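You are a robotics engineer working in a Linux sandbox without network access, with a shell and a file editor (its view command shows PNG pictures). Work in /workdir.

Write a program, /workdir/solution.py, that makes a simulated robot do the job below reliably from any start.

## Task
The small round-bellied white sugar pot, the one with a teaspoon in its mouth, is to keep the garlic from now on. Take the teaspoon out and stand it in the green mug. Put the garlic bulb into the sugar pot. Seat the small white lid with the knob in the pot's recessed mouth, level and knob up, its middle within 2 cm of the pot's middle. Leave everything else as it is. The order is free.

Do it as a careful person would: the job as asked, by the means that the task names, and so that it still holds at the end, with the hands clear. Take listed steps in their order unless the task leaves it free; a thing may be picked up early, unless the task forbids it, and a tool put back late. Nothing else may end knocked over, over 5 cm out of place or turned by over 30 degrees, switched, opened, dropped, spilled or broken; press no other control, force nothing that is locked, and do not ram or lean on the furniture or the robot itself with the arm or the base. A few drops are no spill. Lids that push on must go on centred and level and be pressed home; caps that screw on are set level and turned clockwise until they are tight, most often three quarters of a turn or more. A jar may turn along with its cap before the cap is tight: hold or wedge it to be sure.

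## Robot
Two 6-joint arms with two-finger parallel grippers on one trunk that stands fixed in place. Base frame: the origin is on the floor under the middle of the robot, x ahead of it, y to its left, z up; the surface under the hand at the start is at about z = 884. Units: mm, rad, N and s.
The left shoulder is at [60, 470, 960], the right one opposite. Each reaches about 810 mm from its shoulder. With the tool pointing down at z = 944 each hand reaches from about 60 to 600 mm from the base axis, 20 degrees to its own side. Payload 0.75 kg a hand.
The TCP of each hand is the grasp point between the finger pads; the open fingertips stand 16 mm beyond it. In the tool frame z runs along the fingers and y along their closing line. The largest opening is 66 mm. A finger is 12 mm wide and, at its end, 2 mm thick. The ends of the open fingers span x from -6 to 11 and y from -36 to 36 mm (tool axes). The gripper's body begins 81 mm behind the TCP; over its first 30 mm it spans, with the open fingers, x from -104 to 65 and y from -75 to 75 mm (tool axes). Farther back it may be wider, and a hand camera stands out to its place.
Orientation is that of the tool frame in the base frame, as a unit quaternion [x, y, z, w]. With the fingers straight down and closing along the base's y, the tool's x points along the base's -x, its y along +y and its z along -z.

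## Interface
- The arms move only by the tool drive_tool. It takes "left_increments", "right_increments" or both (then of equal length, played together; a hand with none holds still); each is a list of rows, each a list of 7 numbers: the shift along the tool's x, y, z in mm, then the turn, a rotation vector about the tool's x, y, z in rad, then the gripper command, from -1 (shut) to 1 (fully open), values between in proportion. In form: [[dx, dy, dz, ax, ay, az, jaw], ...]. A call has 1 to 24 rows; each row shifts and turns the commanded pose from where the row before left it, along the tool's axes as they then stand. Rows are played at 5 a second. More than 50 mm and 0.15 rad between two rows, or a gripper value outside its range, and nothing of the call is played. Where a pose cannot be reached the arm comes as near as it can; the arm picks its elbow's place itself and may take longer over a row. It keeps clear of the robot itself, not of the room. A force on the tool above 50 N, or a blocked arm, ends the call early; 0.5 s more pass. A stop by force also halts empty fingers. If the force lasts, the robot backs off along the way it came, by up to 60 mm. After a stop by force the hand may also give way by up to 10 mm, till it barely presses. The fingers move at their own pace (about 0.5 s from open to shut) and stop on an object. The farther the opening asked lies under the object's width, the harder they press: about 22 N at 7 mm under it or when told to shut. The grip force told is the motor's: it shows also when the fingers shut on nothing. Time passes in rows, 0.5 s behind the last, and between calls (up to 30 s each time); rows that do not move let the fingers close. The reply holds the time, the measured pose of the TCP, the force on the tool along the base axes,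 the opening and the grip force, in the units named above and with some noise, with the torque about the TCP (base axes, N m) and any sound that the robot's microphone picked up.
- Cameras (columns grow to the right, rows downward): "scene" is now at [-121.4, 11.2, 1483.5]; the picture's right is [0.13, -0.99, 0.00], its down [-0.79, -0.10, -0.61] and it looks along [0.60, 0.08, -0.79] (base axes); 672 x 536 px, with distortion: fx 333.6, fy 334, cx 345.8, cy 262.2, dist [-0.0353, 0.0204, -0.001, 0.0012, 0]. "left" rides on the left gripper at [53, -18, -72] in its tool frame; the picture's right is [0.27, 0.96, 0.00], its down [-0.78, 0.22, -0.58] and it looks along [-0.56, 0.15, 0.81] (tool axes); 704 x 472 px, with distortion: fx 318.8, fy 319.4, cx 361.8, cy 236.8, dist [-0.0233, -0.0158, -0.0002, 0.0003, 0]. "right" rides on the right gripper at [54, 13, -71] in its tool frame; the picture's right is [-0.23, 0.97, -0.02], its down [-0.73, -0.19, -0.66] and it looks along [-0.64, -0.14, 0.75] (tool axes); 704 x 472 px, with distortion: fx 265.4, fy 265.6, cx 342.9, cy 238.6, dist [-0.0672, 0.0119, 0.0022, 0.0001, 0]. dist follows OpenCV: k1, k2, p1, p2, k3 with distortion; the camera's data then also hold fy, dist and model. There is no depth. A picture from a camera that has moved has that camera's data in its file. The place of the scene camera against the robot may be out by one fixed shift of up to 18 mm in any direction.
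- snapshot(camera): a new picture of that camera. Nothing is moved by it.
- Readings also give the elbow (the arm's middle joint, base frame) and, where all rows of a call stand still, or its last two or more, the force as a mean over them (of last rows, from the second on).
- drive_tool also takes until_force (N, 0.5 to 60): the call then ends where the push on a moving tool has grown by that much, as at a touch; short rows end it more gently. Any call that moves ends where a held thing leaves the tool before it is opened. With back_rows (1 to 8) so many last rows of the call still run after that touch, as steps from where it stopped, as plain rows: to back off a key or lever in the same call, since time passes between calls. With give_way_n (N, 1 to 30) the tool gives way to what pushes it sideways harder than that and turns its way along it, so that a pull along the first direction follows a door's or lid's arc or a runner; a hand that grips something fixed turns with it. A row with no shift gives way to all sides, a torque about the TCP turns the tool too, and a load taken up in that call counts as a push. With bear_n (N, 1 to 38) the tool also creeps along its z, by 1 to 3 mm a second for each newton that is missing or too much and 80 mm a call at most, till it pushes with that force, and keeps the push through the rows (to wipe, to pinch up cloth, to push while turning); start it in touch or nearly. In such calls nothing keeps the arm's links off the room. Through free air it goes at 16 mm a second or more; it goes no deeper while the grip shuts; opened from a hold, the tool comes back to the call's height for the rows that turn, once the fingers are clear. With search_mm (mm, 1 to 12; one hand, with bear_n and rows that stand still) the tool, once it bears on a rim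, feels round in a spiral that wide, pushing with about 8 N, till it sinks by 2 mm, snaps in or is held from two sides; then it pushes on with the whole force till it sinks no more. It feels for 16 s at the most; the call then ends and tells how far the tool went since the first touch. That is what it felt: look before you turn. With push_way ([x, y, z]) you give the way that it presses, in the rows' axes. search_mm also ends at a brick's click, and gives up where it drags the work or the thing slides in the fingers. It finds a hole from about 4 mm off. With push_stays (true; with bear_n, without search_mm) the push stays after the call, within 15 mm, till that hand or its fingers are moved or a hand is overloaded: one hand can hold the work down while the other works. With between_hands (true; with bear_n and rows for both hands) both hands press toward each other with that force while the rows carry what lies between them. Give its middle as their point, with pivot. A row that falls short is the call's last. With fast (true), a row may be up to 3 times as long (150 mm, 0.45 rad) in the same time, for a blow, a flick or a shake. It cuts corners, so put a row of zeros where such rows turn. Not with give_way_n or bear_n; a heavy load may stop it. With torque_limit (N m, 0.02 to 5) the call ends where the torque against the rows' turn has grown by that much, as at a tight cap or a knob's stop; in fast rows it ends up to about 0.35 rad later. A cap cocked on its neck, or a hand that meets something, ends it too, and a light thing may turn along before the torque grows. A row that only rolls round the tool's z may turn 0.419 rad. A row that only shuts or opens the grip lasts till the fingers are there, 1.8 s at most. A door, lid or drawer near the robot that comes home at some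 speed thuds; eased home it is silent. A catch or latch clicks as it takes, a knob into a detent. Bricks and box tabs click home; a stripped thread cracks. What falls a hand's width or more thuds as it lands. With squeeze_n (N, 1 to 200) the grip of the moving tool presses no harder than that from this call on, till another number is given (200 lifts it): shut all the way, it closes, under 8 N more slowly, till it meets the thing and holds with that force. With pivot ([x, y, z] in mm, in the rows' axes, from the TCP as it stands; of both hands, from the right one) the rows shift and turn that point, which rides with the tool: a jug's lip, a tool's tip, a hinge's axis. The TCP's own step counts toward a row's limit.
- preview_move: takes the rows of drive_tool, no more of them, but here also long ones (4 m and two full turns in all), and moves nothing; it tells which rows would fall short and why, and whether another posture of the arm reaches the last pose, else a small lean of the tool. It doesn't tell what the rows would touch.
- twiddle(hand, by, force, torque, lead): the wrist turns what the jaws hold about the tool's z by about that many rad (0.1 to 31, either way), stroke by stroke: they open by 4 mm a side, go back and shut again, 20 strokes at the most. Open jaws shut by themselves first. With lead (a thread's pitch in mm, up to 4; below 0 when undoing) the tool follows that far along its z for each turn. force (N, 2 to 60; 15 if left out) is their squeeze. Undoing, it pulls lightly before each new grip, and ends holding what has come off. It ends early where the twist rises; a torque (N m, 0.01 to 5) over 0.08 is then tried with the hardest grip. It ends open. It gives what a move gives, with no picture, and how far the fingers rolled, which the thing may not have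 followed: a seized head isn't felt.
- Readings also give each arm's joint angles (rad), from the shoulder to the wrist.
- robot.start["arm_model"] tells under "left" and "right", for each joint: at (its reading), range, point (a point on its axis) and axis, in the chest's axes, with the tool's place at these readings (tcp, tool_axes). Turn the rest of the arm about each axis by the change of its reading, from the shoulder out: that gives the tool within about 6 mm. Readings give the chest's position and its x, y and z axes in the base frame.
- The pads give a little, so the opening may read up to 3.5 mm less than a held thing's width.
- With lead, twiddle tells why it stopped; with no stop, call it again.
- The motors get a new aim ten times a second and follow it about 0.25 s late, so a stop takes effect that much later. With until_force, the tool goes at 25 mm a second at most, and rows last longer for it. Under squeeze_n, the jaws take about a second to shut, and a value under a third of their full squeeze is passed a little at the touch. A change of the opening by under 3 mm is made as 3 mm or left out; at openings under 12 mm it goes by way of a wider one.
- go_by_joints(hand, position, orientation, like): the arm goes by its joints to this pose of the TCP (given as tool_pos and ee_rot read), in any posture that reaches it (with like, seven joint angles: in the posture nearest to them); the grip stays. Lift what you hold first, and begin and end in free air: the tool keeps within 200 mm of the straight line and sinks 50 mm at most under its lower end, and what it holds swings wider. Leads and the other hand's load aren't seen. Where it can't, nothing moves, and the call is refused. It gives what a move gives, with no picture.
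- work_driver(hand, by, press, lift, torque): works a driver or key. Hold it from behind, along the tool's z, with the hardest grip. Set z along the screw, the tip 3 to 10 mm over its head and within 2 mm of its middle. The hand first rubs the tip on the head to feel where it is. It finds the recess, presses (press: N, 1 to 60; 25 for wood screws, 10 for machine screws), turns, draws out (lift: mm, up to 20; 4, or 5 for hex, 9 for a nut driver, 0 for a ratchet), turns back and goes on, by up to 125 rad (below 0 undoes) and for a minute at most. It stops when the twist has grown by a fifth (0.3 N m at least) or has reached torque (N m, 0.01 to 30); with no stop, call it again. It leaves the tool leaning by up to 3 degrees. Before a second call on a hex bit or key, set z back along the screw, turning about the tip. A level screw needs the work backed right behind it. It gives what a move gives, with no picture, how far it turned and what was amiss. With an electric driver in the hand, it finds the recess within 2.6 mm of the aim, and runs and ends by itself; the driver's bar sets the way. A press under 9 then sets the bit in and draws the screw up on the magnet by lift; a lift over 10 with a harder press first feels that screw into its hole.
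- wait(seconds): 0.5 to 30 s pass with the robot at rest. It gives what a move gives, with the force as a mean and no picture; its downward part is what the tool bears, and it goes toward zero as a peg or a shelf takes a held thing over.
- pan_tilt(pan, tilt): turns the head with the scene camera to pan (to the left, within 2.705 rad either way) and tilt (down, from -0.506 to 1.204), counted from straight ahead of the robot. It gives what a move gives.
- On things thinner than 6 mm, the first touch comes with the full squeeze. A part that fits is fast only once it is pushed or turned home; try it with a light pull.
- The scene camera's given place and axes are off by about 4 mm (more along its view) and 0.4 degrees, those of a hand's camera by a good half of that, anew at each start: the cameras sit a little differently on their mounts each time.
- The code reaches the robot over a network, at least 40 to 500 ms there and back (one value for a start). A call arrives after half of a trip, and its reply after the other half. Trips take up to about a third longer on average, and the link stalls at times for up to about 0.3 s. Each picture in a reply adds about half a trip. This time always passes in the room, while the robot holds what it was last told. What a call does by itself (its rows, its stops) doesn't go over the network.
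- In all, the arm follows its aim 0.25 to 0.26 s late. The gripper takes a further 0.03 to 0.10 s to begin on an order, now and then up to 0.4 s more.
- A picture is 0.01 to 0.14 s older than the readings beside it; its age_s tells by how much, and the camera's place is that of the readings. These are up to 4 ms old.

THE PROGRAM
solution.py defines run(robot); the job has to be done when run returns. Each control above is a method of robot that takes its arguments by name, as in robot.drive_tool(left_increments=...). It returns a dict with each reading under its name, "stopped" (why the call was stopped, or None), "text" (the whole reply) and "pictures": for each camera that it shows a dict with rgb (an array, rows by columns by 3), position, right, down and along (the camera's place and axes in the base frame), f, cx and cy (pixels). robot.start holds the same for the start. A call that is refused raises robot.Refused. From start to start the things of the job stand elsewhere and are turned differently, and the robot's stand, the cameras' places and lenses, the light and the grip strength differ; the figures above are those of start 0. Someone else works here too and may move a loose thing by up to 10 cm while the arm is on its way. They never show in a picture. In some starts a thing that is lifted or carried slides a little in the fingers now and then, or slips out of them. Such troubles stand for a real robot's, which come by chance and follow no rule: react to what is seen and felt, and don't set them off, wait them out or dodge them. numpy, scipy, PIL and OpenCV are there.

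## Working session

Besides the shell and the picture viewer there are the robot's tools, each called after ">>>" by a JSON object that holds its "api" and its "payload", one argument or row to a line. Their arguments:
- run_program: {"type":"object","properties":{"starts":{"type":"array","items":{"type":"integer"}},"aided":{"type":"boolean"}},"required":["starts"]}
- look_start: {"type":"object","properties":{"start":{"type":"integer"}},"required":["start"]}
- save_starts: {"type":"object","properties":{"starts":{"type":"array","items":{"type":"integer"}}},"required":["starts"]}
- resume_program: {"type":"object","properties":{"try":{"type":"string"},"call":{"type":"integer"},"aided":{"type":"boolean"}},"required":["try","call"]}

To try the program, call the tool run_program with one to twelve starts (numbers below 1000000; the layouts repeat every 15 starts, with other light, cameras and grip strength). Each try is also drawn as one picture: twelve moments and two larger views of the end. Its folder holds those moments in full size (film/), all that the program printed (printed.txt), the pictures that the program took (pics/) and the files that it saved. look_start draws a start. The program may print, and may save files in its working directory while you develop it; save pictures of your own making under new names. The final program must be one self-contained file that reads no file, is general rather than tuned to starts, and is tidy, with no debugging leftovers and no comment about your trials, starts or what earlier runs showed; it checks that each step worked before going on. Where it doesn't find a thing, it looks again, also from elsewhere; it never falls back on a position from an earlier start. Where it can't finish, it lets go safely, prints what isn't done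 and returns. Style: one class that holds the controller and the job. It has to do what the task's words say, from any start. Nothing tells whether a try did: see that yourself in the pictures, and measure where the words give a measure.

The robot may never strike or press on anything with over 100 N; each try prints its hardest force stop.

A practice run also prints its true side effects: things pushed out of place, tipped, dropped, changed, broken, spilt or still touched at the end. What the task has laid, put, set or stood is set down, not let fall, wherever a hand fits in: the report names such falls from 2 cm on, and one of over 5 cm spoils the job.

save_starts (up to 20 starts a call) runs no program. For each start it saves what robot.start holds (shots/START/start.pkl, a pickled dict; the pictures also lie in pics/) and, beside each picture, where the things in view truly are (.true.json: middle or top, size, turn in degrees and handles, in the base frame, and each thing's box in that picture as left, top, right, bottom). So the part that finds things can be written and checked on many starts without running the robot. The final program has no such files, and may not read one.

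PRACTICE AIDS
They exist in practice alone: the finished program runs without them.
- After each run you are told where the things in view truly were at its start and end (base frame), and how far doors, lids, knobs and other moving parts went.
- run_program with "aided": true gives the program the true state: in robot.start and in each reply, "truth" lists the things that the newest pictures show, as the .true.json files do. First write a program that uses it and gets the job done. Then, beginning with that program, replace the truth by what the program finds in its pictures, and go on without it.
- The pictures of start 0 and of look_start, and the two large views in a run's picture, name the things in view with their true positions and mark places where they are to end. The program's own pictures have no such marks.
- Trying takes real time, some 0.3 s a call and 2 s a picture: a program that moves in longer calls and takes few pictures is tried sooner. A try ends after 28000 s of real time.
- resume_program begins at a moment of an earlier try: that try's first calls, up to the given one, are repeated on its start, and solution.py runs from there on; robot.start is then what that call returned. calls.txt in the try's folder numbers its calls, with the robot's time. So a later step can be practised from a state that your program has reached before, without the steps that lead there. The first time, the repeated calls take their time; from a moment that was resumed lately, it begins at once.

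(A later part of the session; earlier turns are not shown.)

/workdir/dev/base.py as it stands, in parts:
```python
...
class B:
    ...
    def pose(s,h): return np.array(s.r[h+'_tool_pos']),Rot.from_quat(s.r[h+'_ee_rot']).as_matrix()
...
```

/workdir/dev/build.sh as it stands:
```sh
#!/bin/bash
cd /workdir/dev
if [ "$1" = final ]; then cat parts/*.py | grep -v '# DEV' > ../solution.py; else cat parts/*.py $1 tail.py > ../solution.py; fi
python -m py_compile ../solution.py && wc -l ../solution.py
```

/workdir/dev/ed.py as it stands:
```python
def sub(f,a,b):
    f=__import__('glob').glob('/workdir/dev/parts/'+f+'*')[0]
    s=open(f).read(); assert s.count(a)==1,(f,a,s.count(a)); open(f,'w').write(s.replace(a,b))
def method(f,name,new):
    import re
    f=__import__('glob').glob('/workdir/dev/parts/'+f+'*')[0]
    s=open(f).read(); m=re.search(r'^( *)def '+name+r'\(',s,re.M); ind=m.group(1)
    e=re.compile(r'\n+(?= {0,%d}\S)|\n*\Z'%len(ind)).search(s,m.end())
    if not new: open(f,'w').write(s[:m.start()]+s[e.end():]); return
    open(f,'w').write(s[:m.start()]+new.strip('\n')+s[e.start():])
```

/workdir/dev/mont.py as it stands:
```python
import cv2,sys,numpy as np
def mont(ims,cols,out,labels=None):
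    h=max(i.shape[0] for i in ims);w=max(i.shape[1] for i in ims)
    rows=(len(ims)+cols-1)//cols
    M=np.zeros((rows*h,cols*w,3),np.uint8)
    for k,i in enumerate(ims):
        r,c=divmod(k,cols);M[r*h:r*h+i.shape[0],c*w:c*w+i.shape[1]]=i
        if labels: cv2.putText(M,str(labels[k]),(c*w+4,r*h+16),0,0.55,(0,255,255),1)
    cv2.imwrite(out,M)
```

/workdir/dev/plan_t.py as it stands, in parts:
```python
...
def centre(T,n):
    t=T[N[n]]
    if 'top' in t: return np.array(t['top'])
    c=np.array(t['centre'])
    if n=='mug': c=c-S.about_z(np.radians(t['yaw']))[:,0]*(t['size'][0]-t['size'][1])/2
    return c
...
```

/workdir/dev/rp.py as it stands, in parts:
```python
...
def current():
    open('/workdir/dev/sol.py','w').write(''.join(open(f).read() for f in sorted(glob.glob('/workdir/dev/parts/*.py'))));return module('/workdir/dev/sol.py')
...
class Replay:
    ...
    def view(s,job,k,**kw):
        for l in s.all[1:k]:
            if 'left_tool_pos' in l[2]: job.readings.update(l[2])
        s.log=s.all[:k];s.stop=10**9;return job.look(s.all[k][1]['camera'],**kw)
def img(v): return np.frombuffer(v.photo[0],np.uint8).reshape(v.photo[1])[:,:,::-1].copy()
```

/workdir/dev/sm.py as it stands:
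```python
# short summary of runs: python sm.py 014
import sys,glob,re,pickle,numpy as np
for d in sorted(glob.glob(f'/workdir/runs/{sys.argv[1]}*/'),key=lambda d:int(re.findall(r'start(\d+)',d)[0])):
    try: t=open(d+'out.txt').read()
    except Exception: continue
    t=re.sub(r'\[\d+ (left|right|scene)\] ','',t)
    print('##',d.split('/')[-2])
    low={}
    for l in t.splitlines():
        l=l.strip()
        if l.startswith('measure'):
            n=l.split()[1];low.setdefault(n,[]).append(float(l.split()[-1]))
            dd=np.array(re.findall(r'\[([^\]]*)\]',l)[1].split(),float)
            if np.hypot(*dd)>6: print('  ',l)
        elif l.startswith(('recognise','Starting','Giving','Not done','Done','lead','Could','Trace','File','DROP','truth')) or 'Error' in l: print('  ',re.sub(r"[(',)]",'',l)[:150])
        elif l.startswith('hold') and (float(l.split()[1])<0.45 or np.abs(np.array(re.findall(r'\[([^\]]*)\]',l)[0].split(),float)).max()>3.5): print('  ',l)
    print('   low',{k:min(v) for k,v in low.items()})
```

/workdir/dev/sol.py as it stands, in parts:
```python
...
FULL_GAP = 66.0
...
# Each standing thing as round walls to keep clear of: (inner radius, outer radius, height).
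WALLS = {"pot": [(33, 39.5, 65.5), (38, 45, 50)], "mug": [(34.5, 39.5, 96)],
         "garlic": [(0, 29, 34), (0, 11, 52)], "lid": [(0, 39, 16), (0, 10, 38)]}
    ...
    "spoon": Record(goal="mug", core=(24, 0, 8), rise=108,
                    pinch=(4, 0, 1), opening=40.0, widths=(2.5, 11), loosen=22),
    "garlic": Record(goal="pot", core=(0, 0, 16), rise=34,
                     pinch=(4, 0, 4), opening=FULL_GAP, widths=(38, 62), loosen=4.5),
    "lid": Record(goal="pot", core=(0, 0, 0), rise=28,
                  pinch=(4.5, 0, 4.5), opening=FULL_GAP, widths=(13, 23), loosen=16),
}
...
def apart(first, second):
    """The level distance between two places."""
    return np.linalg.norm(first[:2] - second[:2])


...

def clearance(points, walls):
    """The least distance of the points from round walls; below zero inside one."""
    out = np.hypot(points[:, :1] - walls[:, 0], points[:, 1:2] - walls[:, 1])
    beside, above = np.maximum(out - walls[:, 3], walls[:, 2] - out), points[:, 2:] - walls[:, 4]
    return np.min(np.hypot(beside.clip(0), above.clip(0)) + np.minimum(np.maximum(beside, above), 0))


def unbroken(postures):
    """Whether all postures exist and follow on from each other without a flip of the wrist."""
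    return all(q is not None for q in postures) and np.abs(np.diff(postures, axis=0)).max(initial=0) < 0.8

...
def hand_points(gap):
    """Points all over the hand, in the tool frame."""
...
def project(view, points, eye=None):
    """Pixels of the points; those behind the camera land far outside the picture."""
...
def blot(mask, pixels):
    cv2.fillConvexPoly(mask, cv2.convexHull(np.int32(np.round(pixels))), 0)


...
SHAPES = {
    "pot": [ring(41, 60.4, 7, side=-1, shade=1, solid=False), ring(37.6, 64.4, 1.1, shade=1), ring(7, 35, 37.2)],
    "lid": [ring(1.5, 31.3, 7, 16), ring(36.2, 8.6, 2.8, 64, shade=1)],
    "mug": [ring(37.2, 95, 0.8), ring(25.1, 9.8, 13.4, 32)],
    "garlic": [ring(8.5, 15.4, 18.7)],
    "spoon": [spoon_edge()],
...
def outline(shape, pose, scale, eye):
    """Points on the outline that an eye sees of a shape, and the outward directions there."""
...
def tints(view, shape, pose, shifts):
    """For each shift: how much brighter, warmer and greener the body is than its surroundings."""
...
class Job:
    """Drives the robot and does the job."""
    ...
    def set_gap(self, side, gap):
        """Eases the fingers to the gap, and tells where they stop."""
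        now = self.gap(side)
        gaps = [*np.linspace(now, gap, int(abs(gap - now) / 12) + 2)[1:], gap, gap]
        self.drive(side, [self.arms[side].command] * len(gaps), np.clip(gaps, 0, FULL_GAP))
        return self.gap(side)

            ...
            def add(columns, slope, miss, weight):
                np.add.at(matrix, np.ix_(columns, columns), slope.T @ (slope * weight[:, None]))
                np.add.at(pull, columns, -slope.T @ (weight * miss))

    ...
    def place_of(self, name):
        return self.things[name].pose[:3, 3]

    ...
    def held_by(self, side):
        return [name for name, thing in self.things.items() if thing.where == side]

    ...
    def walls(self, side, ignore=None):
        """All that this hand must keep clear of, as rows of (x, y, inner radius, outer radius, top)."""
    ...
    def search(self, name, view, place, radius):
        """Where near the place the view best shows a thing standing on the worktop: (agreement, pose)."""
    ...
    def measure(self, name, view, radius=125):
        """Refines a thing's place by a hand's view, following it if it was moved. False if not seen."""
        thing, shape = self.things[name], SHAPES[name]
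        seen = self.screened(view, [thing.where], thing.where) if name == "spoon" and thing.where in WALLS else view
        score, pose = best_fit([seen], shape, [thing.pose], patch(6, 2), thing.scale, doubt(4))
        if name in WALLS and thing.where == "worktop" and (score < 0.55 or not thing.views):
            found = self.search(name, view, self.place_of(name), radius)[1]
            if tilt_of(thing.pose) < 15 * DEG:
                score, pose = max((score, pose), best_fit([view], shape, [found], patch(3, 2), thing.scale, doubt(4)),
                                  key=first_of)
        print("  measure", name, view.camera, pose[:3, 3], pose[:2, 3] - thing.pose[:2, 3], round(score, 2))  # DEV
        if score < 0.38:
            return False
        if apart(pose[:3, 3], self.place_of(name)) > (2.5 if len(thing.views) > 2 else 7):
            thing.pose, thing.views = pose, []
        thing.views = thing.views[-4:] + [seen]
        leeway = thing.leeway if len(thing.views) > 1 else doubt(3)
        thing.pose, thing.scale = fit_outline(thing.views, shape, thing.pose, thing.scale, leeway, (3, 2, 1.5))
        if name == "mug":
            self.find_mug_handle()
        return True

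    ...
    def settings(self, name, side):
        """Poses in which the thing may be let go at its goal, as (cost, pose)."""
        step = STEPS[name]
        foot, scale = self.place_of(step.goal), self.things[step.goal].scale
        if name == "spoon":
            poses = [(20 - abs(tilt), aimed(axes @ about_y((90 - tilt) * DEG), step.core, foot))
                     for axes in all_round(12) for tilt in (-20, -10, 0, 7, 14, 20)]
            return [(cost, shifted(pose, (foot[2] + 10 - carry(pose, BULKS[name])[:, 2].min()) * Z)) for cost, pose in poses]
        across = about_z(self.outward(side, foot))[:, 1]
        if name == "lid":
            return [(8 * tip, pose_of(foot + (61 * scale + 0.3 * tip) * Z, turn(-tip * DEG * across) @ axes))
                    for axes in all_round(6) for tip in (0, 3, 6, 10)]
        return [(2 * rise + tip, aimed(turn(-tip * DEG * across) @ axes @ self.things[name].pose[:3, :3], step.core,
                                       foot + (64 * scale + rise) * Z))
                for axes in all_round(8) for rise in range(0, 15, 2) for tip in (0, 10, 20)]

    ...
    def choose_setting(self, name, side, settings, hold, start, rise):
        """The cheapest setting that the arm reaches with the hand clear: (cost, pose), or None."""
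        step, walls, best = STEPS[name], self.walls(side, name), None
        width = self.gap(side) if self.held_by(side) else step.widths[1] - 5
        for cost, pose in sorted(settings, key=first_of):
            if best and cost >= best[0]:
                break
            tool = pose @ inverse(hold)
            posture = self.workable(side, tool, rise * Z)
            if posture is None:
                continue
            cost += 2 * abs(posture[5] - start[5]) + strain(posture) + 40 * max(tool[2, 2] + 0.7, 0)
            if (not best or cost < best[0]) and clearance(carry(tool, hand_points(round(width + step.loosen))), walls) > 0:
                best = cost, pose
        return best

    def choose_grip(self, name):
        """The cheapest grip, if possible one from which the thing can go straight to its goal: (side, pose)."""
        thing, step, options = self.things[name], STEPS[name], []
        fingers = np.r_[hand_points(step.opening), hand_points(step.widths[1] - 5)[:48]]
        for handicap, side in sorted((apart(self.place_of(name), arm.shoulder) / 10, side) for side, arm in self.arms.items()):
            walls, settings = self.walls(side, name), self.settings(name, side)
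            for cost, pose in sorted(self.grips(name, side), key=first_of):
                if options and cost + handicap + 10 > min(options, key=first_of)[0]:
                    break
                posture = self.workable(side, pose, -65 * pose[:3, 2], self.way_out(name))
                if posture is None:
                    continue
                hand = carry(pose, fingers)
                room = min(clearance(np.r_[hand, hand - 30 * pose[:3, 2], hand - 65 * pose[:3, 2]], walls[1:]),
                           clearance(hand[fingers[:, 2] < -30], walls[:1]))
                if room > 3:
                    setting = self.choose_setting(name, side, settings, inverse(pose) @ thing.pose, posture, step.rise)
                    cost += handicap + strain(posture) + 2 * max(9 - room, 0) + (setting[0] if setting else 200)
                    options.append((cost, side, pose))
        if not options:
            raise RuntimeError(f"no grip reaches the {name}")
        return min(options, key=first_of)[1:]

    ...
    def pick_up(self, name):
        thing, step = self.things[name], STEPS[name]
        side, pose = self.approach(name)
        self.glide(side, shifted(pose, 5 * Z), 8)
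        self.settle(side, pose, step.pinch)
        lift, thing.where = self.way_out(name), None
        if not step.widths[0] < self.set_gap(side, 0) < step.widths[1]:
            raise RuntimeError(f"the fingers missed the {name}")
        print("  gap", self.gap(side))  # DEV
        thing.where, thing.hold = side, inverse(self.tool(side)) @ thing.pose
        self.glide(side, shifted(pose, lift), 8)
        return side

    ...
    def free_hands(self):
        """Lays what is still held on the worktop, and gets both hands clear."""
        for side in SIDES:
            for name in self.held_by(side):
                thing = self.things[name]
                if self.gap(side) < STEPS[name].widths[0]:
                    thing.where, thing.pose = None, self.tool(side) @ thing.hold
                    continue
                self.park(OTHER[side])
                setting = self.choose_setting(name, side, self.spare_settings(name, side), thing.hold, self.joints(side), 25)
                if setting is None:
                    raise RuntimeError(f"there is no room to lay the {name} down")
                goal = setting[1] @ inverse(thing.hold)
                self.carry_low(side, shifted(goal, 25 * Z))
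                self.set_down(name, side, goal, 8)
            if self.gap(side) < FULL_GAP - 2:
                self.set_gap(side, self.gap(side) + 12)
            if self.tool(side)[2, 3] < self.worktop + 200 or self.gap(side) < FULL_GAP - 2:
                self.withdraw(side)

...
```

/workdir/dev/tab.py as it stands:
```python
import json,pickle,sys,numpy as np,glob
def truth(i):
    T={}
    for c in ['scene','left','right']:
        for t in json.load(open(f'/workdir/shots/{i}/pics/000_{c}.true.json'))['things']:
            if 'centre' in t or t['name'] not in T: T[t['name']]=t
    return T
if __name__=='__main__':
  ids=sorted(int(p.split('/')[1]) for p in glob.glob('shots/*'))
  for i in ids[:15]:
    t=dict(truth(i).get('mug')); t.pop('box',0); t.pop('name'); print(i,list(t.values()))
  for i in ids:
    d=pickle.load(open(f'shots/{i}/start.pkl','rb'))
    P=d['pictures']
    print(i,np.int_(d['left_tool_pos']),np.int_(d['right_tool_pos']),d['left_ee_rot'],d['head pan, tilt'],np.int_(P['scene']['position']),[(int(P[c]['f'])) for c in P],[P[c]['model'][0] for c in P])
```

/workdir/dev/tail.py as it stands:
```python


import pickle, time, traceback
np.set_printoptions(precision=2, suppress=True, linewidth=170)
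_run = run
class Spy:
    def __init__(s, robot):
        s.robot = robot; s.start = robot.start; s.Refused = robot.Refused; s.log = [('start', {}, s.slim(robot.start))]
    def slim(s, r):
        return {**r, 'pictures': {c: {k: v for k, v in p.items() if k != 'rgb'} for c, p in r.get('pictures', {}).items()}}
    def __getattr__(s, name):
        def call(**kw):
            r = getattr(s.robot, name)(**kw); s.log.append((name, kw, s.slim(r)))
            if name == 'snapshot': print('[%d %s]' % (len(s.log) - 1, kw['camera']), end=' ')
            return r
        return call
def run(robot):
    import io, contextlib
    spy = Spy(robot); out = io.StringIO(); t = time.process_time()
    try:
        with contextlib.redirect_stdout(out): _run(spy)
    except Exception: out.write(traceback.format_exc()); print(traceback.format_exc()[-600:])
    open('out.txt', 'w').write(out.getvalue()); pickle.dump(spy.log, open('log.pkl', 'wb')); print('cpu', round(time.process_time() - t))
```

```bash
cd /workdir/dev; python - <<'E'
from ed import *
method('10','clearance','''
def clearance(points, walls):
    """The least distance of the points from round walls, exact up to 50 mm; below zero inside one."""
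    nearest = walls[:, :2].clip(points[:, :2].min(axis=0), points[:, :2].max(axis=0))
    x, y, inner, outer, top = walls[np.linalg.norm(walls[:, :2] - nearest, axis=1) < walls[:, 3] + 50].T[..., None]
    out = np.sqrt((points[:, 0] - x) ** 2 + (points[:, 1] - y) ** 2)
    beside, above = np.maximum(out - outer, inner - out), points[:, 2] - top
    outside = np.sqrt(beside.clip(0) ** 2 + above.clip(0) ** 2)
    return np.min(outside + np.minimum(np.maximum(beside, above), 0), initial=50)
''')
sub('00','"pot": [(33, 39.5, 65.5), (38, 45, 50)]','"pot": [(35, 39.5, 65.5), (33.5, 39.5, 62), (38, 45, 50)]')
sub('00','pinch=(4, 0, 4), opening=FULL_GAP,','pinch=(4, 0, 5), opening=FULL_GAP,')
sub('60','''                if options and cost + handicap + 10 > min(options, key=first_of)[0]:
''','''                if options and cost + handicap + 10 + 2 * len(options) > min(options, key=first_of)[0]:
''')
sub('60','(64 * scale + rise)','(66 * scale + rise)')
sub('60','for rise in range(0, 15, 2)','for rise in range(0, 17, 2)')
sub('60','if self.held_by(side) else step.widths[1] - 5','if self.held_by(side) else step.width')
sub('60','hand_points(step.widths[1] - 5)[:48]','hand_points(step.width)[:48]')
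sub('60','if not step.widths[0] < self.set_gap(side, 0) < step.widths[1]:','if not step.least < self.set_gap(side, 0) < step.width + 6:')
sub('60','STEPS[name].widths[0]','STEPS[name].least')
sub('00','widths=(2.5, 11)','width=6, least=1.2')
sub('00','widths=(38, 62)','width=55, least=38')
sub('00','widths=(13, 23)','width=18, least=13')
E
timeout 300 python -u plan_t.py 2>&1
```

```text
0 spoon l 35>35 z70 q6 133>2 | garlic l 25>25 z56 q6 155>165 | lid r 25>25 z61 q6 -157>-164 0.3
1 spoon l 35>35 z70 q6 149>1 | garlic l 30>30 z56 q6 155>162 | lid r 25>25 z61 q6 -162>-163 0.4
2 spoon l 45>65 z78 q6 107>76 | garlic l 25>35 z58 q6 163>165 | lid r 25>25 z61 q6 -161>-169 0.5
3 spoon l 35>41 z73 q6 142>8 | garlic l 35>45 z58 q6 -155>-168 | lid r 25>25 z61 q6 -160>-166 0.8
4 spoon l 35>35 z70 q6 118>-1 | garlic l 25>25 z56 q6 -157>-170 | lid r 25>25 z61 q6 -156>-163 0.4
5 spoon l 25>45 z70 q6 113>18 | garlic l 25>25 z56 q6 157>165 | lid r 30>33 z62 q6 -158>-169 0.4
6 spoon l 25>45 z70 q6 133>7 | garlic l 25>25 z56 q6 -155>-170 | lid r 25>25 z61 q6 -156>-170 0.3
7 spoon l 35>35 z70 q6 112>94 | garlic l 25>25 z56 q6 156>167 | lid r 30>30 z61 q6 -157>-164 0.3
8 spoon l 35>41 z73 q6 130>-0 | garlic l 25>25 z56 q6 158>165 | lid r 25>25 z61 q6 -158>-169 0.3
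9 spoon l 35>35 z70 q6 123>8 | garlic l 25>25 z56 q6 -160>-163 | lid r 25>25 z61 q6 -160>-167 0.3
10 spoon l 35>35 z70 q6 114>3 | garlic l 25>25 z56 q6 -157>-163 | lid r 25>25 z61 q6 -162>-167 0.3
11 spoon l 35>35 z70 q6 114>117 | garlic l 25>25 z56 q6 159>170 | lid r 25>25 z61 q6 -158>-166 0.4
12 spoon l 25>45 z70 q6 147>12 | garlic l 30>30 z56 q6 155>162 | lid r 35>35 z61 q6 -157>-163 0.5
13 spoon l 35>35 z70 q6 128>6 | garlic l 30>30 z56 q6 155>163 | lid r 25>25 z61 q6 -157>-164 0.4
14 spoon l 35>48 z76 q6 116>0 | garlic l 30>30 z56 q6 156>169 | lid r 25>25 z61 q6 -160>-169 0.4
```

```bash
cd /workdir/dev; python - <<'E'
from ed import *
sub('50','''        if score < 0.38:
            return False
        if apart(pose[:3, 3], self.place_of(name)) > (2.5''','''        moved = apart(pose[:3, 3], self.place_of(name))
        if score < 0.48:
            return score > 0.3 and moved < 4
        if moved > (2.5''')
E
cat >> sm.py <<'E'
    L=pickle.load(open(d+'log.pkl','rb'));T={}
    for l in L:
        for x in l[2].get('truth',[]):
            if 'centre' in x: T[x['name']]=x
    if 'sugar bowl' in T:
        p=T['sugar bowl'];z=p['foot_top_z'][0];f=np.r_[p['centre'][:2],z]
        print('   end',[(n[-6:],np.int_(T[n]['centre']-f).tolist(),T[n]['tilt']) for n in ('garlic bulb','sugar bowl lid')],'spoon',T['teaspoon']['centre'][2]-z,'t',[l[2]['t'] for l in L if 't' in l[2]][-1])
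E
sed -i "s/if np.hypot(\*dd)>6: print/if np.hypot(*dd)>6 and len(low[n])>1: print/" sm.py; ./build.sh
```

```text
1365 ../solution.py
```

>>> {"api": "run_program", "payload": {
  "starts": [3,5,6,10,11,12,13,14],
  "aided": true
}}

```text
start 3: the program ran to its end; ended at 290 s after 160 calls; force stops 0; side effects: none; picture: runs/016_start3/film.png
truly, at the start (base frame, mm): teaspoon middle [485.0, -78.0, 988.0], turned -76.0 degrees; mug top [561.0, 194.0, 924.0], turned 159.0 degrees; garlic bulb middle [493.0, 90.0, 943.0], turned -43.0 degrees; sugar bowl middle [485.0, -78.0, 950.0], turned -76.0 degrees; sugar bowl lid middle [464.0, -249.0, 935.0], turned 54.0 degrees; mug middle [545.0, 200.0, 965.0], turned 159.0 degrees
truly, at the end (base frame, mm): teaspoon middle [579.0, 186.0, 986.0], turned 156.0 degrees; mug top [561.0, 194.0, 924.0], turned 159.0 degrees; garlic bulb middle [488.0, -82.0, 951.0], turned -51.0 degrees; sugar bowl middle [485.0, -78.0, 950.0], turned -77.0 degrees; sugar bowl lid middle [486.0, -77.0, 994.0], turned 72.0 degrees; mug middle [545.0, 200.0, 965.0], turned 159.0 degrees; kitchen scale tare button middle [661.0, -532.0, 941.0], slid to -0.0 (shut 0.0, open 2.0)
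truly, parts that move: dial turns from 0 (shut) to 355 (open) degrees: 0 at the start, 0 to 0 on the way, 0 at the end; kitchen scale tare button slides from 0 (shut) to 2 (open) mm: -0 at the start, -0 to -0 on the way, -0 at the end; right hot plate heat dial turns from 210 (shut) to 0 (open) degrees: 210 at the start, 210 to 210 on the way, 210 at the end; left hot plate heat dial turns from 210 (shut) to 0 (open) degrees: 210 at the start, 210 to 210 on the way, 210 at the end; left unit top drawer slides from 0 (shut) to 380 (open) mm: 66.7 at the start, 66.7 to 66.7 on the way, 66.7 at the end
cpu 27

start 5: the program ran to its end; ended at 345 s after 167 calls; force stops 0; side effects: none; picture: runs/016_start5/film.png
truly, at the start (base frame, mm): teaspoon middle [477.0, 46.0, 978.0], turned -95.0 degrees; garlic bulb middle [419.0, 273.0, 933.0], turned -64.0 degrees; sugar bowl middle [477.0, 46.0, 940.0], turned -95.0 degrees; sugar bowl lid middle [530.0, -229.0, 926.0], turned -63.0 degrees; mug middle [519.0, 182.0, 955.0], turned -22.0 degrees; kitchen scale tare button middle [658.0, -408.0, 932.0], slid to -0.0 (shut 0.0, open 2.0)
truly, at the end (base frame, mm): teaspoon middle [507.0, 183.0, 972.0], turned 140.0 degrees; mug top [502.0, 189.0, 915.0], turned -23.0 degrees; garlic bulb middle [475.0, 45.0, 941.0], turned -81.0 degrees; sugar bowl middle [476.0, 46.0, 940.0], turned -94.0 degrees; sugar bowl lid middle [476.0, 44.0, 985.0], turned -28.0 degrees; mug middle [518.0, 182.0, 955.0], turned -23.0 degrees
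truly, parts that move: kitchen scale tare button slides from 0 (shut) to 2 (open) mm: -0 at the start, -0 to -0 on the way, -0 at the end; dial turns from 0 (shut) to 355 (open) degrees: 0 at the start, 0 to 0 on the way, 0 at the end; right hot plate heat dial turns from 210 (shut) to 0 (open) degrees: 210 at the start, 210 to 210 on the way, 210 at the end; left hot plate heat dial turns from 210 (shut) to 0 (open) degrees: 210 at the start, 210 to 210 on the way, 210 at the end; left unit top drawer slides from 0 (shut) to 380 (open) mm: 0 at the start, 0 to 0 on the way, 0 at the end; left unit second drawer slides from 0 (shut) to 380 (open) mm: 0 at the start, 0 to 0 on the way, 0 at the end
cpu 28

start 6: the program ran to its end; ended at 342 s after 183 calls; force stops 0; side effects: none; picture: runs/016_start6/film.png
truly, at the start (base frame, mm): teaspoon middle [436.0, -30.0, 955.0], turned -85.0 degrees; garlic bulb middle [347.0, 216.0, 911.0], turned 177.0 degrees; sugar bowl middle [436.0, -30.0, 918.0], turned -85.0 degrees; sugar bowl lid middle [429.0, -313.0, 904.0], turned 149.0 degrees; mug middle [458.0, 167.0, 932.0], turned 95.0 degrees; dial middle [627.0, -240.0, 933.0], turned to 0.0 degrees (shut 0.0, open 355.0)
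truly, at the end (base frame, mm): teaspoon middle [466.0, 145.0, 949.0], turned 142.0 degrees; mug top [460.0, 150.0, 893.0], turned 95.0 degrees; garlic bulb middle [434.0, -29.0, 919.0], turned 161.0 degrees; sugar bowl middle [435.0, -30.0, 918.0], turned -85.0 degrees; sugar bowl lid middle [434.0, -29.0, 961.0], turned 173.0 degrees; kitchen scale tare button middle [596.0, -465.0, 910.0], slid to -0.0 (shut 0.0, open 1.0); mug middle [458.0, 167.0, 932.0], turned 95.0 degrees; hot plate plug middle [653.0, 711.0, 1062.0], turned 0.0 degrees; left hot plate heat dial middle [668.0, 454.0, 928.0], turned to 210.0 degrees (shut 210.0, open 0.0)
truly, parts that move: dial turns from 0 (shut) to 355 (open) degrees: 0 at the start, 0 to 0 on the way, 0 at the end; right hot plate heat dial turns from 210 (shut) to 0 (open) degrees: 210 at the start, 210 to 210 on the way, 210 at the end; left hot plate heat dial turns from 210 (shut) to 0 (open) degrees: 210 at the start, 210 to 210 on the way, 210 at the end; kitchen scale tare button slides from 0 (shut) to 1 (open) mm: -0 at the start, -0 to -0 on the way, -0 at the end; left unit top drawer slides from 0 (shut) to 371 (open) mm: 0 at the start, 0 to 0 on the way, 0 at the end; left unit second drawer slides from 0 (shut) to 371 (open) mm: 0 at the start, 0 to 0 on the way, 0 at the end
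cpu 31

start 10: the program ran to its end; ended at 310 s after 156 calls; force stops 0; side effects: none; picture: runs/016_start10/film.png
truly, at the start (base frame, mm): teaspoon middle [421.0, 31.0, 971.0], turned -86.0 degrees; garlic bulb middle [324.0, 147.0, 926.0], turned 0.0 degrees; sugar bowl middle [421.0, 31.0, 933.0], turned -86.0 degrees; sugar bowl lid middle [508.0, -123.0, 919.0], turned 179.0 degrees; mug middle [514.0, 250.0, 948.0], turned 156.0 degrees; dial middle [589.0, -180.0, 948.0], turned to 0.0 degrees (shut 0.0, open 355.0); kitchen timer middle [589.0, -180.0, 918.0], turned -49.0 degrees
truly, at the end (base frame, mm): teaspoon middle [538.0, 238.0, 965.0], turned 152.0 degrees; mug top [531.0, 242.0, 908.0], turned 156.0 degrees; garlic bulb middle [422.0, 30.0, 934.0], turned 0.0 degrees; sugar bowl middle [421.0, 30.0, 933.0], turned -86.0 degrees; sugar bowl lid middle [421.0, 30.0, 978.0], turned -163.0 degrees; mug middle [514.0, 250.0, 948.0], turned 156.0 degrees; left hot plate heat dial middle [620.0, 538.0, 944.0], turned to 210.0 degrees (shut 210.0, open 0.0); kitchen scale tare button middle [626.0, -405.0, 925.0], slid to -0.0 (shut 0.0, open 2.0); right hot plate heat dial middle [641.0, 309.0, 944.0], turned to 210.0 degrees (shut 210.0, open 0.0)
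truly, parts that move: dial turns from 0 (shut) to 355 (open) degrees: 0 at the start, 0 to 0 on the way, 0 at the end; right hot plate heat dial turns from 210 (shut) to 0 (open) degrees: 210 at the start, 210 to 210 on the way, 210 at the end; kitchen scale tare button slides from 0 (shut) to 2 (open) mm: -0 at the start, -0 to -0 on the way, -0 at the end; left hot plate heat dial turns from 210 (shut) to 0 (open) degrees: 210 at the start, 210 to 210 on the way, 210 at the end; left unit top drawer slides from 0 (shut) to 380 (open) mm: 0 at the start, 0 to 0 on the way, 0 at the end
cpu 27

start 11: the program ran to its end; ended at 282 s after 155 calls; force stops 0; side effects: none; picture: runs/016_start11/film.png
truly, at the start (base frame, mm): teaspoon middle [375.0, -7.0, 962.0], turned -91.0 degrees; garlic bulb middle [430.0, 121.0, 918.0], turned -174.0 degrees; sugar bowl middle [375.0, -7.0, 925.0], turned -91.0 degrees; sugar bowl lid middle [361.0, -164.0, 910.0], turned 125.0 degrees; mug middle [443.0, 291.0, 939.0], turned 120.0 degrees; dial middle [521.0, -221.0, 940.0], turned to 0.0 degrees (shut 0.0, open 355.0); kitchen timer middle [521.0, -221.0, 910.0], turned -79.0 degrees
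truly, at the end (base frame, mm): teaspoon middle [456.0, 283.0, 956.0], turned -114.0 degrees; mug top [452.0, 276.0, 900.0], turned 120.0 degrees; garlic bulb middle [374.0, -6.0, 926.0], turned 178.0 degrees; sugar bowl middle [374.0, -7.0, 925.0], turned -90.0 degrees; sugar bowl lid middle [374.0, -6.0, 968.0], turned 143.0 degrees; kitchen scale tare button middle [503.0, -455.0, 916.0], slid to -0.0 (shut 0.0, open 1.0); mug middle [443.0, 291.0, 939.0], turned 120.0 degrees; dial middle [521.0, -221.0, 940.0], turned to 0.0 degrees (shut 0.0, open 355.0); kitchen timer middle [521.0, -221.0, 910.0], turned -79.0 degrees; kitchen scale middle [629.0, -404.0, 920.0], turned -96.0 degrees; left hot plate heat dial middle [678.0, 455.0, 935.0], turned to 210.0 degrees (shut 210.0, open 0.0); left unit top drawer middle [417.0, -550.0, 753.0], slid to 0.0 (shut 0.0, open 373.0)
truly, parts that move: dial turns from 0 (shut) to 355 (open) degrees: 0 at the start, 0 to 0 on the way, 0 at the end; right hot plate heat dial turns from 210 (shut) to 0 (open) degrees: 210 at the start, 210 to 210 on the way, 210 at the end; kitchen scale tare button slides from 0 (shut) to 1 (open) mm: -0 at the start, -0 to -0 on the way, -0 at the end; left hot plate heat dial turns from 210 (shut) to 0 (open) degrees: 210 at the start, 210 to 210 on the way, 210 at the end; left unit top drawer slides from 0 (shut) to 373 (open) mm: 0 at the start, 0 to 0 on the way, 0 at the end
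cpu 26

start 12: the program ran to its end; ended at 283 s after 159 calls; force stops 0; side effects: none; picture: runs/016_start12/film.png
truly, at the start (base frame, mm): teaspoon middle [507.0, 11.0, 1005.0], turned -69.0 degrees; garlic bulb middle [434.0, 239.0, 959.0], turned 136.0 degrees; sugar bowl middle [507.0, 11.0, 966.0], turned -69.0 degrees; sugar bowl lid middle [579.0, -242.0, 951.0], turned -23.0 degrees; mug middle [570.0, 183.0, 981.0], turned 31.0 degrees
truly, at the end (base frame, mm): teaspoon middle [561.0, 168.0, 998.0], turned 138.0 degrees; mug top [555.0, 174.0, 940.0], turned 31.0 degrees; garlic bulb middle [505.0, 13.0, 967.0], turned 128.0 degrees; sugar bowl middle [507.0, 10.0, 966.0], turned -69.0 degrees; sugar bowl lid middle [508.0, 10.0, 1011.0], turned -7.0 degrees; mug middle [570.0, 183.0, 981.0], turned 31.0 degrees
truly, parts that move: dial turns from 0 (shut) to 355 (open) degrees: 0 at the start, 0 to 0 on the way, 0 at the end; right hot plate heat dial turns from 210 (shut) to 0 (open) degrees: 210 at the start, 210 to 210 on the way, 210 at the end; left hot plate heat dial turns from 210 (shut) to 0 (open) degrees: 210 at the start, 210 to 210 on the way, 210 at the end; kitchen scale tare button slides from 0 (shut) to 2 (open) mm: -0 at the start, -0 to -0 on the way, -0 at the end; left unit top drawer slides from 0 (shut) to 388 (open) mm: 67.9 at the start, 67.9 to 67.9 on the way, 67.9 at the end
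cpu 27

start 13: the program ran to its end; ended at 268 s after 157 calls; force stops 0; side effects: none; picture: runs/016_start13/film.png
truly, at the start (base frame, mm): teaspoon middle [473.0, -32.0, 956.0], turned -80.0 degrees; mug top [557.0, 206.0, 894.0], turned -69.0 degrees; garlic bulb middle [443.0, 118.0, 912.0], turned -59.0 degrees; sugar bowl middle [473.0, -32.0, 918.0], turned -80.0 degrees; sugar bowl lid middle [430.0, -296.0, 904.0], turned 42.0 degrees; mug middle [564.0, 190.0, 933.0], turned -69.0 degrees
truly, at the end (base frame, mm): teaspoon middle [565.0, 202.0, 950.0], turned 153.0 degrees; mug top [557.0, 206.0, 894.0], turned -69.0 degrees; garlic bulb middle [473.0, -32.0, 920.0], turned -66.0 degrees; sugar bowl middle [473.0, -33.0, 918.0], turned -80.0 degrees; sugar bowl lid middle [473.0, -34.0, 962.0], turned 66.0 degrees; kitchen scale tare button middle [579.0, -477.0, 910.0], slid to -0.0 (shut 0.0, open 1.0); mug middle [564.0, 190.0, 933.0], turned -69.0 degrees
truly, parts that move: dial turns from 0 (shut) to 355 (open) degrees: 0 at the start, 0 to 0 on the way, 0 at the end; kitchen scale tare button slides from 0 (shut) to 1 (open) mm: -0 at the start, -0 to -0 on the way, -0 at the end; right hot plate heat dial turns from 210 (shut) to 0 (open) degrees: 210 at the start, 210 to 210 on the way, 210 at the end; left hot plate heat dial turns from 210 (shut) to 0 (open) degrees: 210 at the start, 210 to 210 on the way, 210 at the end; left unit top drawer slides from 0 (shut) to 370 (open) mm: 0 at the start, 0 to 0 on the way, 0 at the end; left unit second drawer slides from 0 (shut) to 370 (open) mm: 0 at the start, 0 to 0 on the way, 0 at the end
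cpu 26

start 14: the program ran to its end; ended at 271 s after 156 calls; force stops 0; side effects: none; picture: runs/016_start14/film.png
truly, at the start (base frame, mm): teaspoon middle [415.0, -63.0, 989.0], turned -100.0 degrees; mug top [564.0, 104.0, 925.0], turned 58.0 degrees; garlic bulb middle [352.0, 86.0, 944.0], turned 110.0 degrees; sugar bowl middle [415.0, -63.0, 951.0], turned -100.0 degrees; sugar bowl lid middle [465.0, -264.0, 936.0], turned 49.0 degrees; dial middle [563.0, -283.0, 966.0], turned to 0.0 degrees (shut 0.0, open 355.0); mug middle [574.0, 119.0, 966.0], turned 58.0 degrees; kitchen timer middle [563.0, -283.0, 936.0], turned -94.0 degrees
truly, at the end (base frame, mm): teaspoon middle [570.0, 98.0, 983.0], turned 130.0 degrees; mug top [564.0, 104.0, 925.0], turned 58.0 degrees; garlic bulb middle [415.0, -61.0, 952.0], turned 102.0 degrees; sugar bowl middle [415.0, -63.0, 951.0], turned -99.0 degrees; sugar bowl lid middle [415.0, -62.0, 996.0], turned 75.0 degrees; kitchen scale tare button middle [538.0, -525.0, 943.0], slid to -0.0 (shut 0.0, open 2.0); dial middle [563.0, -283.0, 966.0], turned to 0.0 degrees (shut 0.0, open 355.0); kitchen timer middle [563.0, -283.0, 936.0], turned -94.0 degrees; kitchen scale middle [652.0, -447.0, 946.0], turned -84.0 degrees
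truly, parts that move: dial turns from 0 (shut) to 355 (open) degrees: 0 at the start, 0 to 0 on the way, 0 at the end; right hot plate heat dial turns from 210 (shut) to 0 (open) degrees: 210 at the start, 210 to 210 on the way, 210 at the end; left unit top drawer slides from 0 (shut) to 380 (open) mm: 34.5 at the start, 34.5 to 34.5 on the way, 34.5 at the end; kitchen scale tare button slides from 0 (shut) to 2 (open) mm: -0 at the start, -0 to -0 on the way, -0 at the end; left hot plate heat dial turns from 210 (shut) to 0 (open) degrees: 210 at the start, 210 to 210 on the way, 210 at the end
cpu 26
```

```bash
cd /workdir; python dev/sm.py 016
```

```text
## 016_start3
   recognise spoon [worktop 0.16 pot 0.29 rim 0.69] [485.24 -80.63  62.62] tilt 3.0
   hold 0.69 [-5.3  -0.52 -3.   -0.33 -0.32 -1.05] 6.5
   recognise spoon [worktop 0.12 mug 0.57] [572.59 186.27  72.42] tilt 123.0
   recognise garlic [worktop 0.0 worktop 0.0 pot 0.61] [487.66 -81.63   9.34] tilt 0.0
   recognise lid [worktop -0.02 pot 0.74] [486.12 -79.93  59.16] tilt 3.3
   Done.
   low {'mug': 0.66, 'pot': 0.37, 'lid': 0.8, 'garlic': 0.6, 'spoon': 0.64}
   end [('c bulb', [3, -4, 34], 0), ('wl lid', [1, 1, 77], 2)] spoon 69.0 t 289.9
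## 016_start5
   recognise spoon [worktop 0.09 pot 0.37 rim 0.65] [478.85  49.27  63.45] tilt 2.2
   hold 0.63 [-8.08  0.71 -1.68  1.44  1.3  -0.21] 6.3
   recognise spoon [worktop 0.08 mug 0.62] [501.76 183.35  69.3 ] tilt 131.8
   recognise garlic [worktop 0.0 worktop 0.0 pot 0.62] [478.84  53.38  10.15] tilt 0.0
   measure lid right [ 561.9  -318.48  907.1 ] [ 26.11 -93.21] 0.61
   recognise lid [worktop -0.02 pot 0.83] [479.11  48.32  58.6 ] tilt 1.0
   Done.
   low {'mug': 0.75, 'pot': 0.37, 'lid': 0.61, 'garlic': 0.62, 'spoon': 0.53}
   end [('c bulb', [-1, -1, 33], 0), ('wl lid', [0, -2, 77], 2)] spoon 64.0 t 344.3
## 016_start6
   measure garlic left [ 639.87 -284.02  886.45] [-45.55   3.23] 0.52
   lead garlic [ 672.54 -250.88  916.45]
   recognise garlic [worktop 0.0 worktop 0.0] [ 653.16 -208.9     0.  ] tilt 0.0
   recognise garlic [worktop 0.0 worktop 0.0 pot 0.15] [438.72 -30.4    7.04] tilt 0.0
   lead garlic [ 624.54 -334.88  916.45]
   recognise garlic [worktop 0.0 worktop 0.0] [ 619.57 -325.47   -0.01] tilt 0.0
   lead garlic [348.54 225.12 916.45]
   recognise garlic [worktop 0.7 worktop 0.55] [350.   219.47  -0.01] tilt 0.0
   recognise spoon [worktop 0.1 pot 0.37 rim 0.68] [439.96 -24.5   61.27] tilt 2.0
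   recognise spoon [worktop 0.17 mug 0.56] [472.23 145.47  59.03] tilt 57.5
   recognise garlic [worktop 0.0 worktop 0.0 pot 0.58] [437.8  -24.87   8.56] tilt 0.0
   hold 0.56 [1.35 0.29 1.23 0.94 3.98 0.25] 18.2
   recognise lid [worktop -0.0 pot 0.8] [438.69 -24.45  57.04] tilt 1.3
   Done.
   low {'mug': 0.72, 'pot': 0.42, 'lid': 0.75, 'garlic': 0.52, 'spoon': 0.65}
   end [('c bulb', [-1, 1, 33], 0), ('wl lid', [-1, 1, 75], 2)] spoon 63.0 t 341.9
## 016_start10
   recognise spoon [worktop 0.08 pot 0.29 rim 0.67] [422.38  30.36  62.93] tilt 5.1
   recognise spoon [worktop 0.12 mug 0.58] [544.89 234.05  59.81] tilt 56.9
   recognise garlic [worktop 0.0 worktop 0.0 pot 0.56] [423.64  30.81   9.3 ] tilt 0.0
   recognise lid [worktop -0.01 pot 0.79] [422.47  30.51  58.81] tilt 3.2
   Done.
   low {'mug': 0.61, 'pot': 0.34, 'lid': 0.85, 'garlic': 0.67, 'spoon': 0.67}
   end [('c bulb', [1, 0, 33], 0), ('wl lid', [0, 0, 77], 2)] spoon 64.0 t 309.9
## 016_start11
   recognise spoon [worktop 0.08 pot 0.33 rim 0.67] [371.39  -7.09  62.14] tilt 2.7
   recognise spoon [worktop 0.13 mug 0.59] [456.03 287.34  58.39] tilt 57.1
   recognise garlic [worktop 0.0 worktop 0.0 pot 0.56] [371.93  -5.07  13.62] tilt 0.0
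   recognise lid [worktop -0.03 pot 0.82] [372.05  -6.26  57.68] tilt 1.8
   Done.
   low {'mug': 0.7, 'pot': 0.35, 'lid': 0.78, 'garlic': 0.64, 'spoon': 0.55}
   end [('c bulb', [0, 1, 33], 0), ('wl lid', [0, 1, 75], 2)] spoon 63.0 t 282.0
## 016_start12
   recognise spoon [worktop 0.12 pot 0.29 rim 0.7] [503.48  11.7   64.2 ] tilt 2.6
   recognise spoon [worktop 0.12 mug 0.63] [566.79 164.23  60.81] tilt 65.9
   hold 0.42 [ 0.87 -0.22  0.46 -0.   -0.   -0.  ] 54.9
   recognise garlic [worktop 0.0 worktop 0.0 pot 0.59] [502.01  14.69   9.94] tilt 0.0
   recognise lid [worktop -0.02 pot 0.7] [504.41  11.69  61.1 ] tilt 2.4
   Done.
   low {'mug': 0.68, 'pot': 0.33, 'lid': 0.74, 'garlic': 0.53, 'spoon': 0.57}
   end [('c bulb', [-2, 3, 34], 0), ('wl lid', [1, 0, 78], 2)] spoon 65.0 t 283.4
## 016_start13
   recognise spoon [worktop 0.12 pot 0.31 rim 0.69] [475.43 -26.2   61.29] tilt 2.8
   recognise spoon [worktop 0.07 mug 0.51] [569.89 205.37  58.13] tilt 58.0
   recognise garlic [worktop 0.0 worktop 0.0 pot 0.57] [476.09 -20.69  12.78] tilt 0.0
   recognise lid [worktop -0.02 pot 0.77] [475.93 -27.26  57.33] tilt 1.6
   Done.
   low {'mug': 0.6, 'pot': 0.35, 'lid': 0.73, 'garlic': 0.55, 'spoon': 0.64}
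   end [('c bulb', [0, 1, 33], 0), ('wl lid', [0, -1, 75], 2)] spoon 63.0 t 267.8
## 016_start14
   recognise spoon [worktop 0.07 pot 0.39 rim 0.67] [412.6  -64.46  63.51] tilt 0.8
   hold 0.57 [-2.08 -0.45 -3.08  6.44  1.    2.7 ] 7.9
   recognise spoon [worktop 0.16 mug 0.69] [572.77  90.87  59.77] tilt 59.2
   recognise garlic [worktop 0.0 worktop 0.0 pot 0.55] [412.88 -60.72  11.69] tilt 0.0
   recognise lid [worktop -0.01 pot 0.81] [412.21 -62.76  59.43] tilt 3.2
   Done.
   low {'mug': 0.68, 'pot': 0.4, 'lid': 0.81, 'garlic': 0.59, 'spoon': 0.6}
   end [('c bulb', [0, 2, 34], 0), ('wl lid', [0, 1, 78], 2)] spoon 65.0 t 271.4
```

```bash
cd /workdir/dev; cat > sc_t.py <<'E'
from rp import *
import io,contextlib,re,os
S=current()
from tab import truth
from plan_t import centre
out=[];lab=[]
seen=set()
for d in sorted(glob.glob('/workdir/runs/0*/out.txt'))[::-1]:
    run=d.split('/')[-2];i=int(run.split('start')[1])
    if int(run[:3])<13 or i in seen or (len(sys.argv)>1 and not run.startswith(tuple(sys.argv[1:]))): continue
    seen.add(i);r=Replay(run);t=open(d).read();j=S.Job(r);j.worktop=float(re.findall(r'worktop ([\d.]+)',t)[0])
    k=int(re.findall(r'\[(\d+) scene\]',t)[0]);v=r.view(j,k);o=[]
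    for n in S.TINTS:
        c=centre(truth(i%15),n);s,p=j.search(n,v,c,45)
        w=S.Record(**{**vars(v),'free':v.free.copy()});S.blot(w.free,S.project(v,S.outline(S.SHAPES[n],p,1.2,v.eye[:3,3])[0]))
        f,q=j.search(n,w,S.WORK_MIDDLE,560)
        j.things[n].pose=p;j.things[n].where='worktop'
        o.append(f"{n} {s:.2f}/{f:.2f}"+(f" @{np.int_(q[:2,3])}" if f>s-0.2 else ''))
        if f>s-0.1:
            for pp in (p,q):
                u,vv=np.int_(S.project(v,pp[:3,3]+20*S.Z));out.append(cv2.resize(cv2.getRectSubPix(img(v),(70,70),(int(u),int(vv))),None,fx=3,fy=3));lab.append(i)
                o.append(str(S.tints(v,S.SHAPES[n],pp,np.zeros((1,3)))[0]))
    print(run,' | '.join(o))
if out: mont(out,8,'m0.png',lab)
E
python sc_t.py
```

```text
016_start6 mug 0.81/0.35 | pot 0.56/0.29 | lid 0.67/0.46 | garlic 0.72/0.75 @[ 686 -260] | [0.18 0.32 0.05] | [ 0.39  0.67 -0.12]
016_start5 mug 0.78/0.00 | pot 0.58/0.27 | lid 0.80/0.49 | garlic 0.73/0.55 @[ 706 -284]
016_start3 mug 0.71/0.03 | pot 0.59/0.35 | lid 0.78/0.50 | garlic 0.76/0.55
016_start14 mug 0.61/0.31 | pot 0.58/0.40 @[ 426 -252] | lid 0.81/0.46 | garlic 0.72/0.51
016_start13 mug 0.75/0.20 | pot 0.56/0.26 | lid 0.62/0.48 @[ 618 -360] | garlic 0.66/0.55 @[ 606 -348]
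016_start12 mug 0.68/0.30 | pot 0.57/0.39 @[ 690 -184] | lid 0.55/0.35 @[ 614 -304] | garlic 0.58/0.40 @[ 598 -308]
016_start11 mug 0.77/0.23 | pot 0.58/0.47 @[ 330 -148] | lid 0.83/0.48 | garlic 0.69/0.54 @[ 554 -324]
016_start10 mug 0.66/0.15 | pot 0.56/0.41 @[ 462 -112] | lid 0.80/0.50 | garlic 0.78/0.61 @[ 638 -192]
015_start4 mug 0.70/0.31 | pot 0.57/0.40 @[ 562 -232] | lid 0.78/0.45 | garlic 0.69/0.50 @[ 514 -372]
015_start0 mug 0.80/0.27 | pot 0.62/0.47 @[ 330 -168] | lid 0.82/0.51 | garlic 0.84/0.56
014_start9 mug 0.75/0.00 | pot 0.60/0.42 @[ 446 -188] | lid 0.80/0.50 | garlic 0.75/0.56 @[ 666 -348]
014_start8 mug 0.70/0.00 | pot 0.60/0.42 @[ 334 -144] | lid 0.81/0.50 | garlic 0.68/0.59 @[ 614 -240] | [0.12 0.27 0.  ] | [ 0.54  0.46 -0.12]
014_start7 mug 0.75/0.25 | pot 0.56/0.50 @[390 -60] | [0.46 0.22 0.04] | [0.27 0.15 0.  ] | lid 0.83/0.49 | garlic 0.79/0.54
014_start1 mug 0.73/0.00 | pot 0.59/0.35 | lid 0.84/0.47 | garlic 0.64/0.53 @[ 642 -384]
013_start2 mug 0.67/0.20 | pot 0.55/0.29 | lid 0.72/0.41 | garlic 0.62/0.43 @[598 -44]
```

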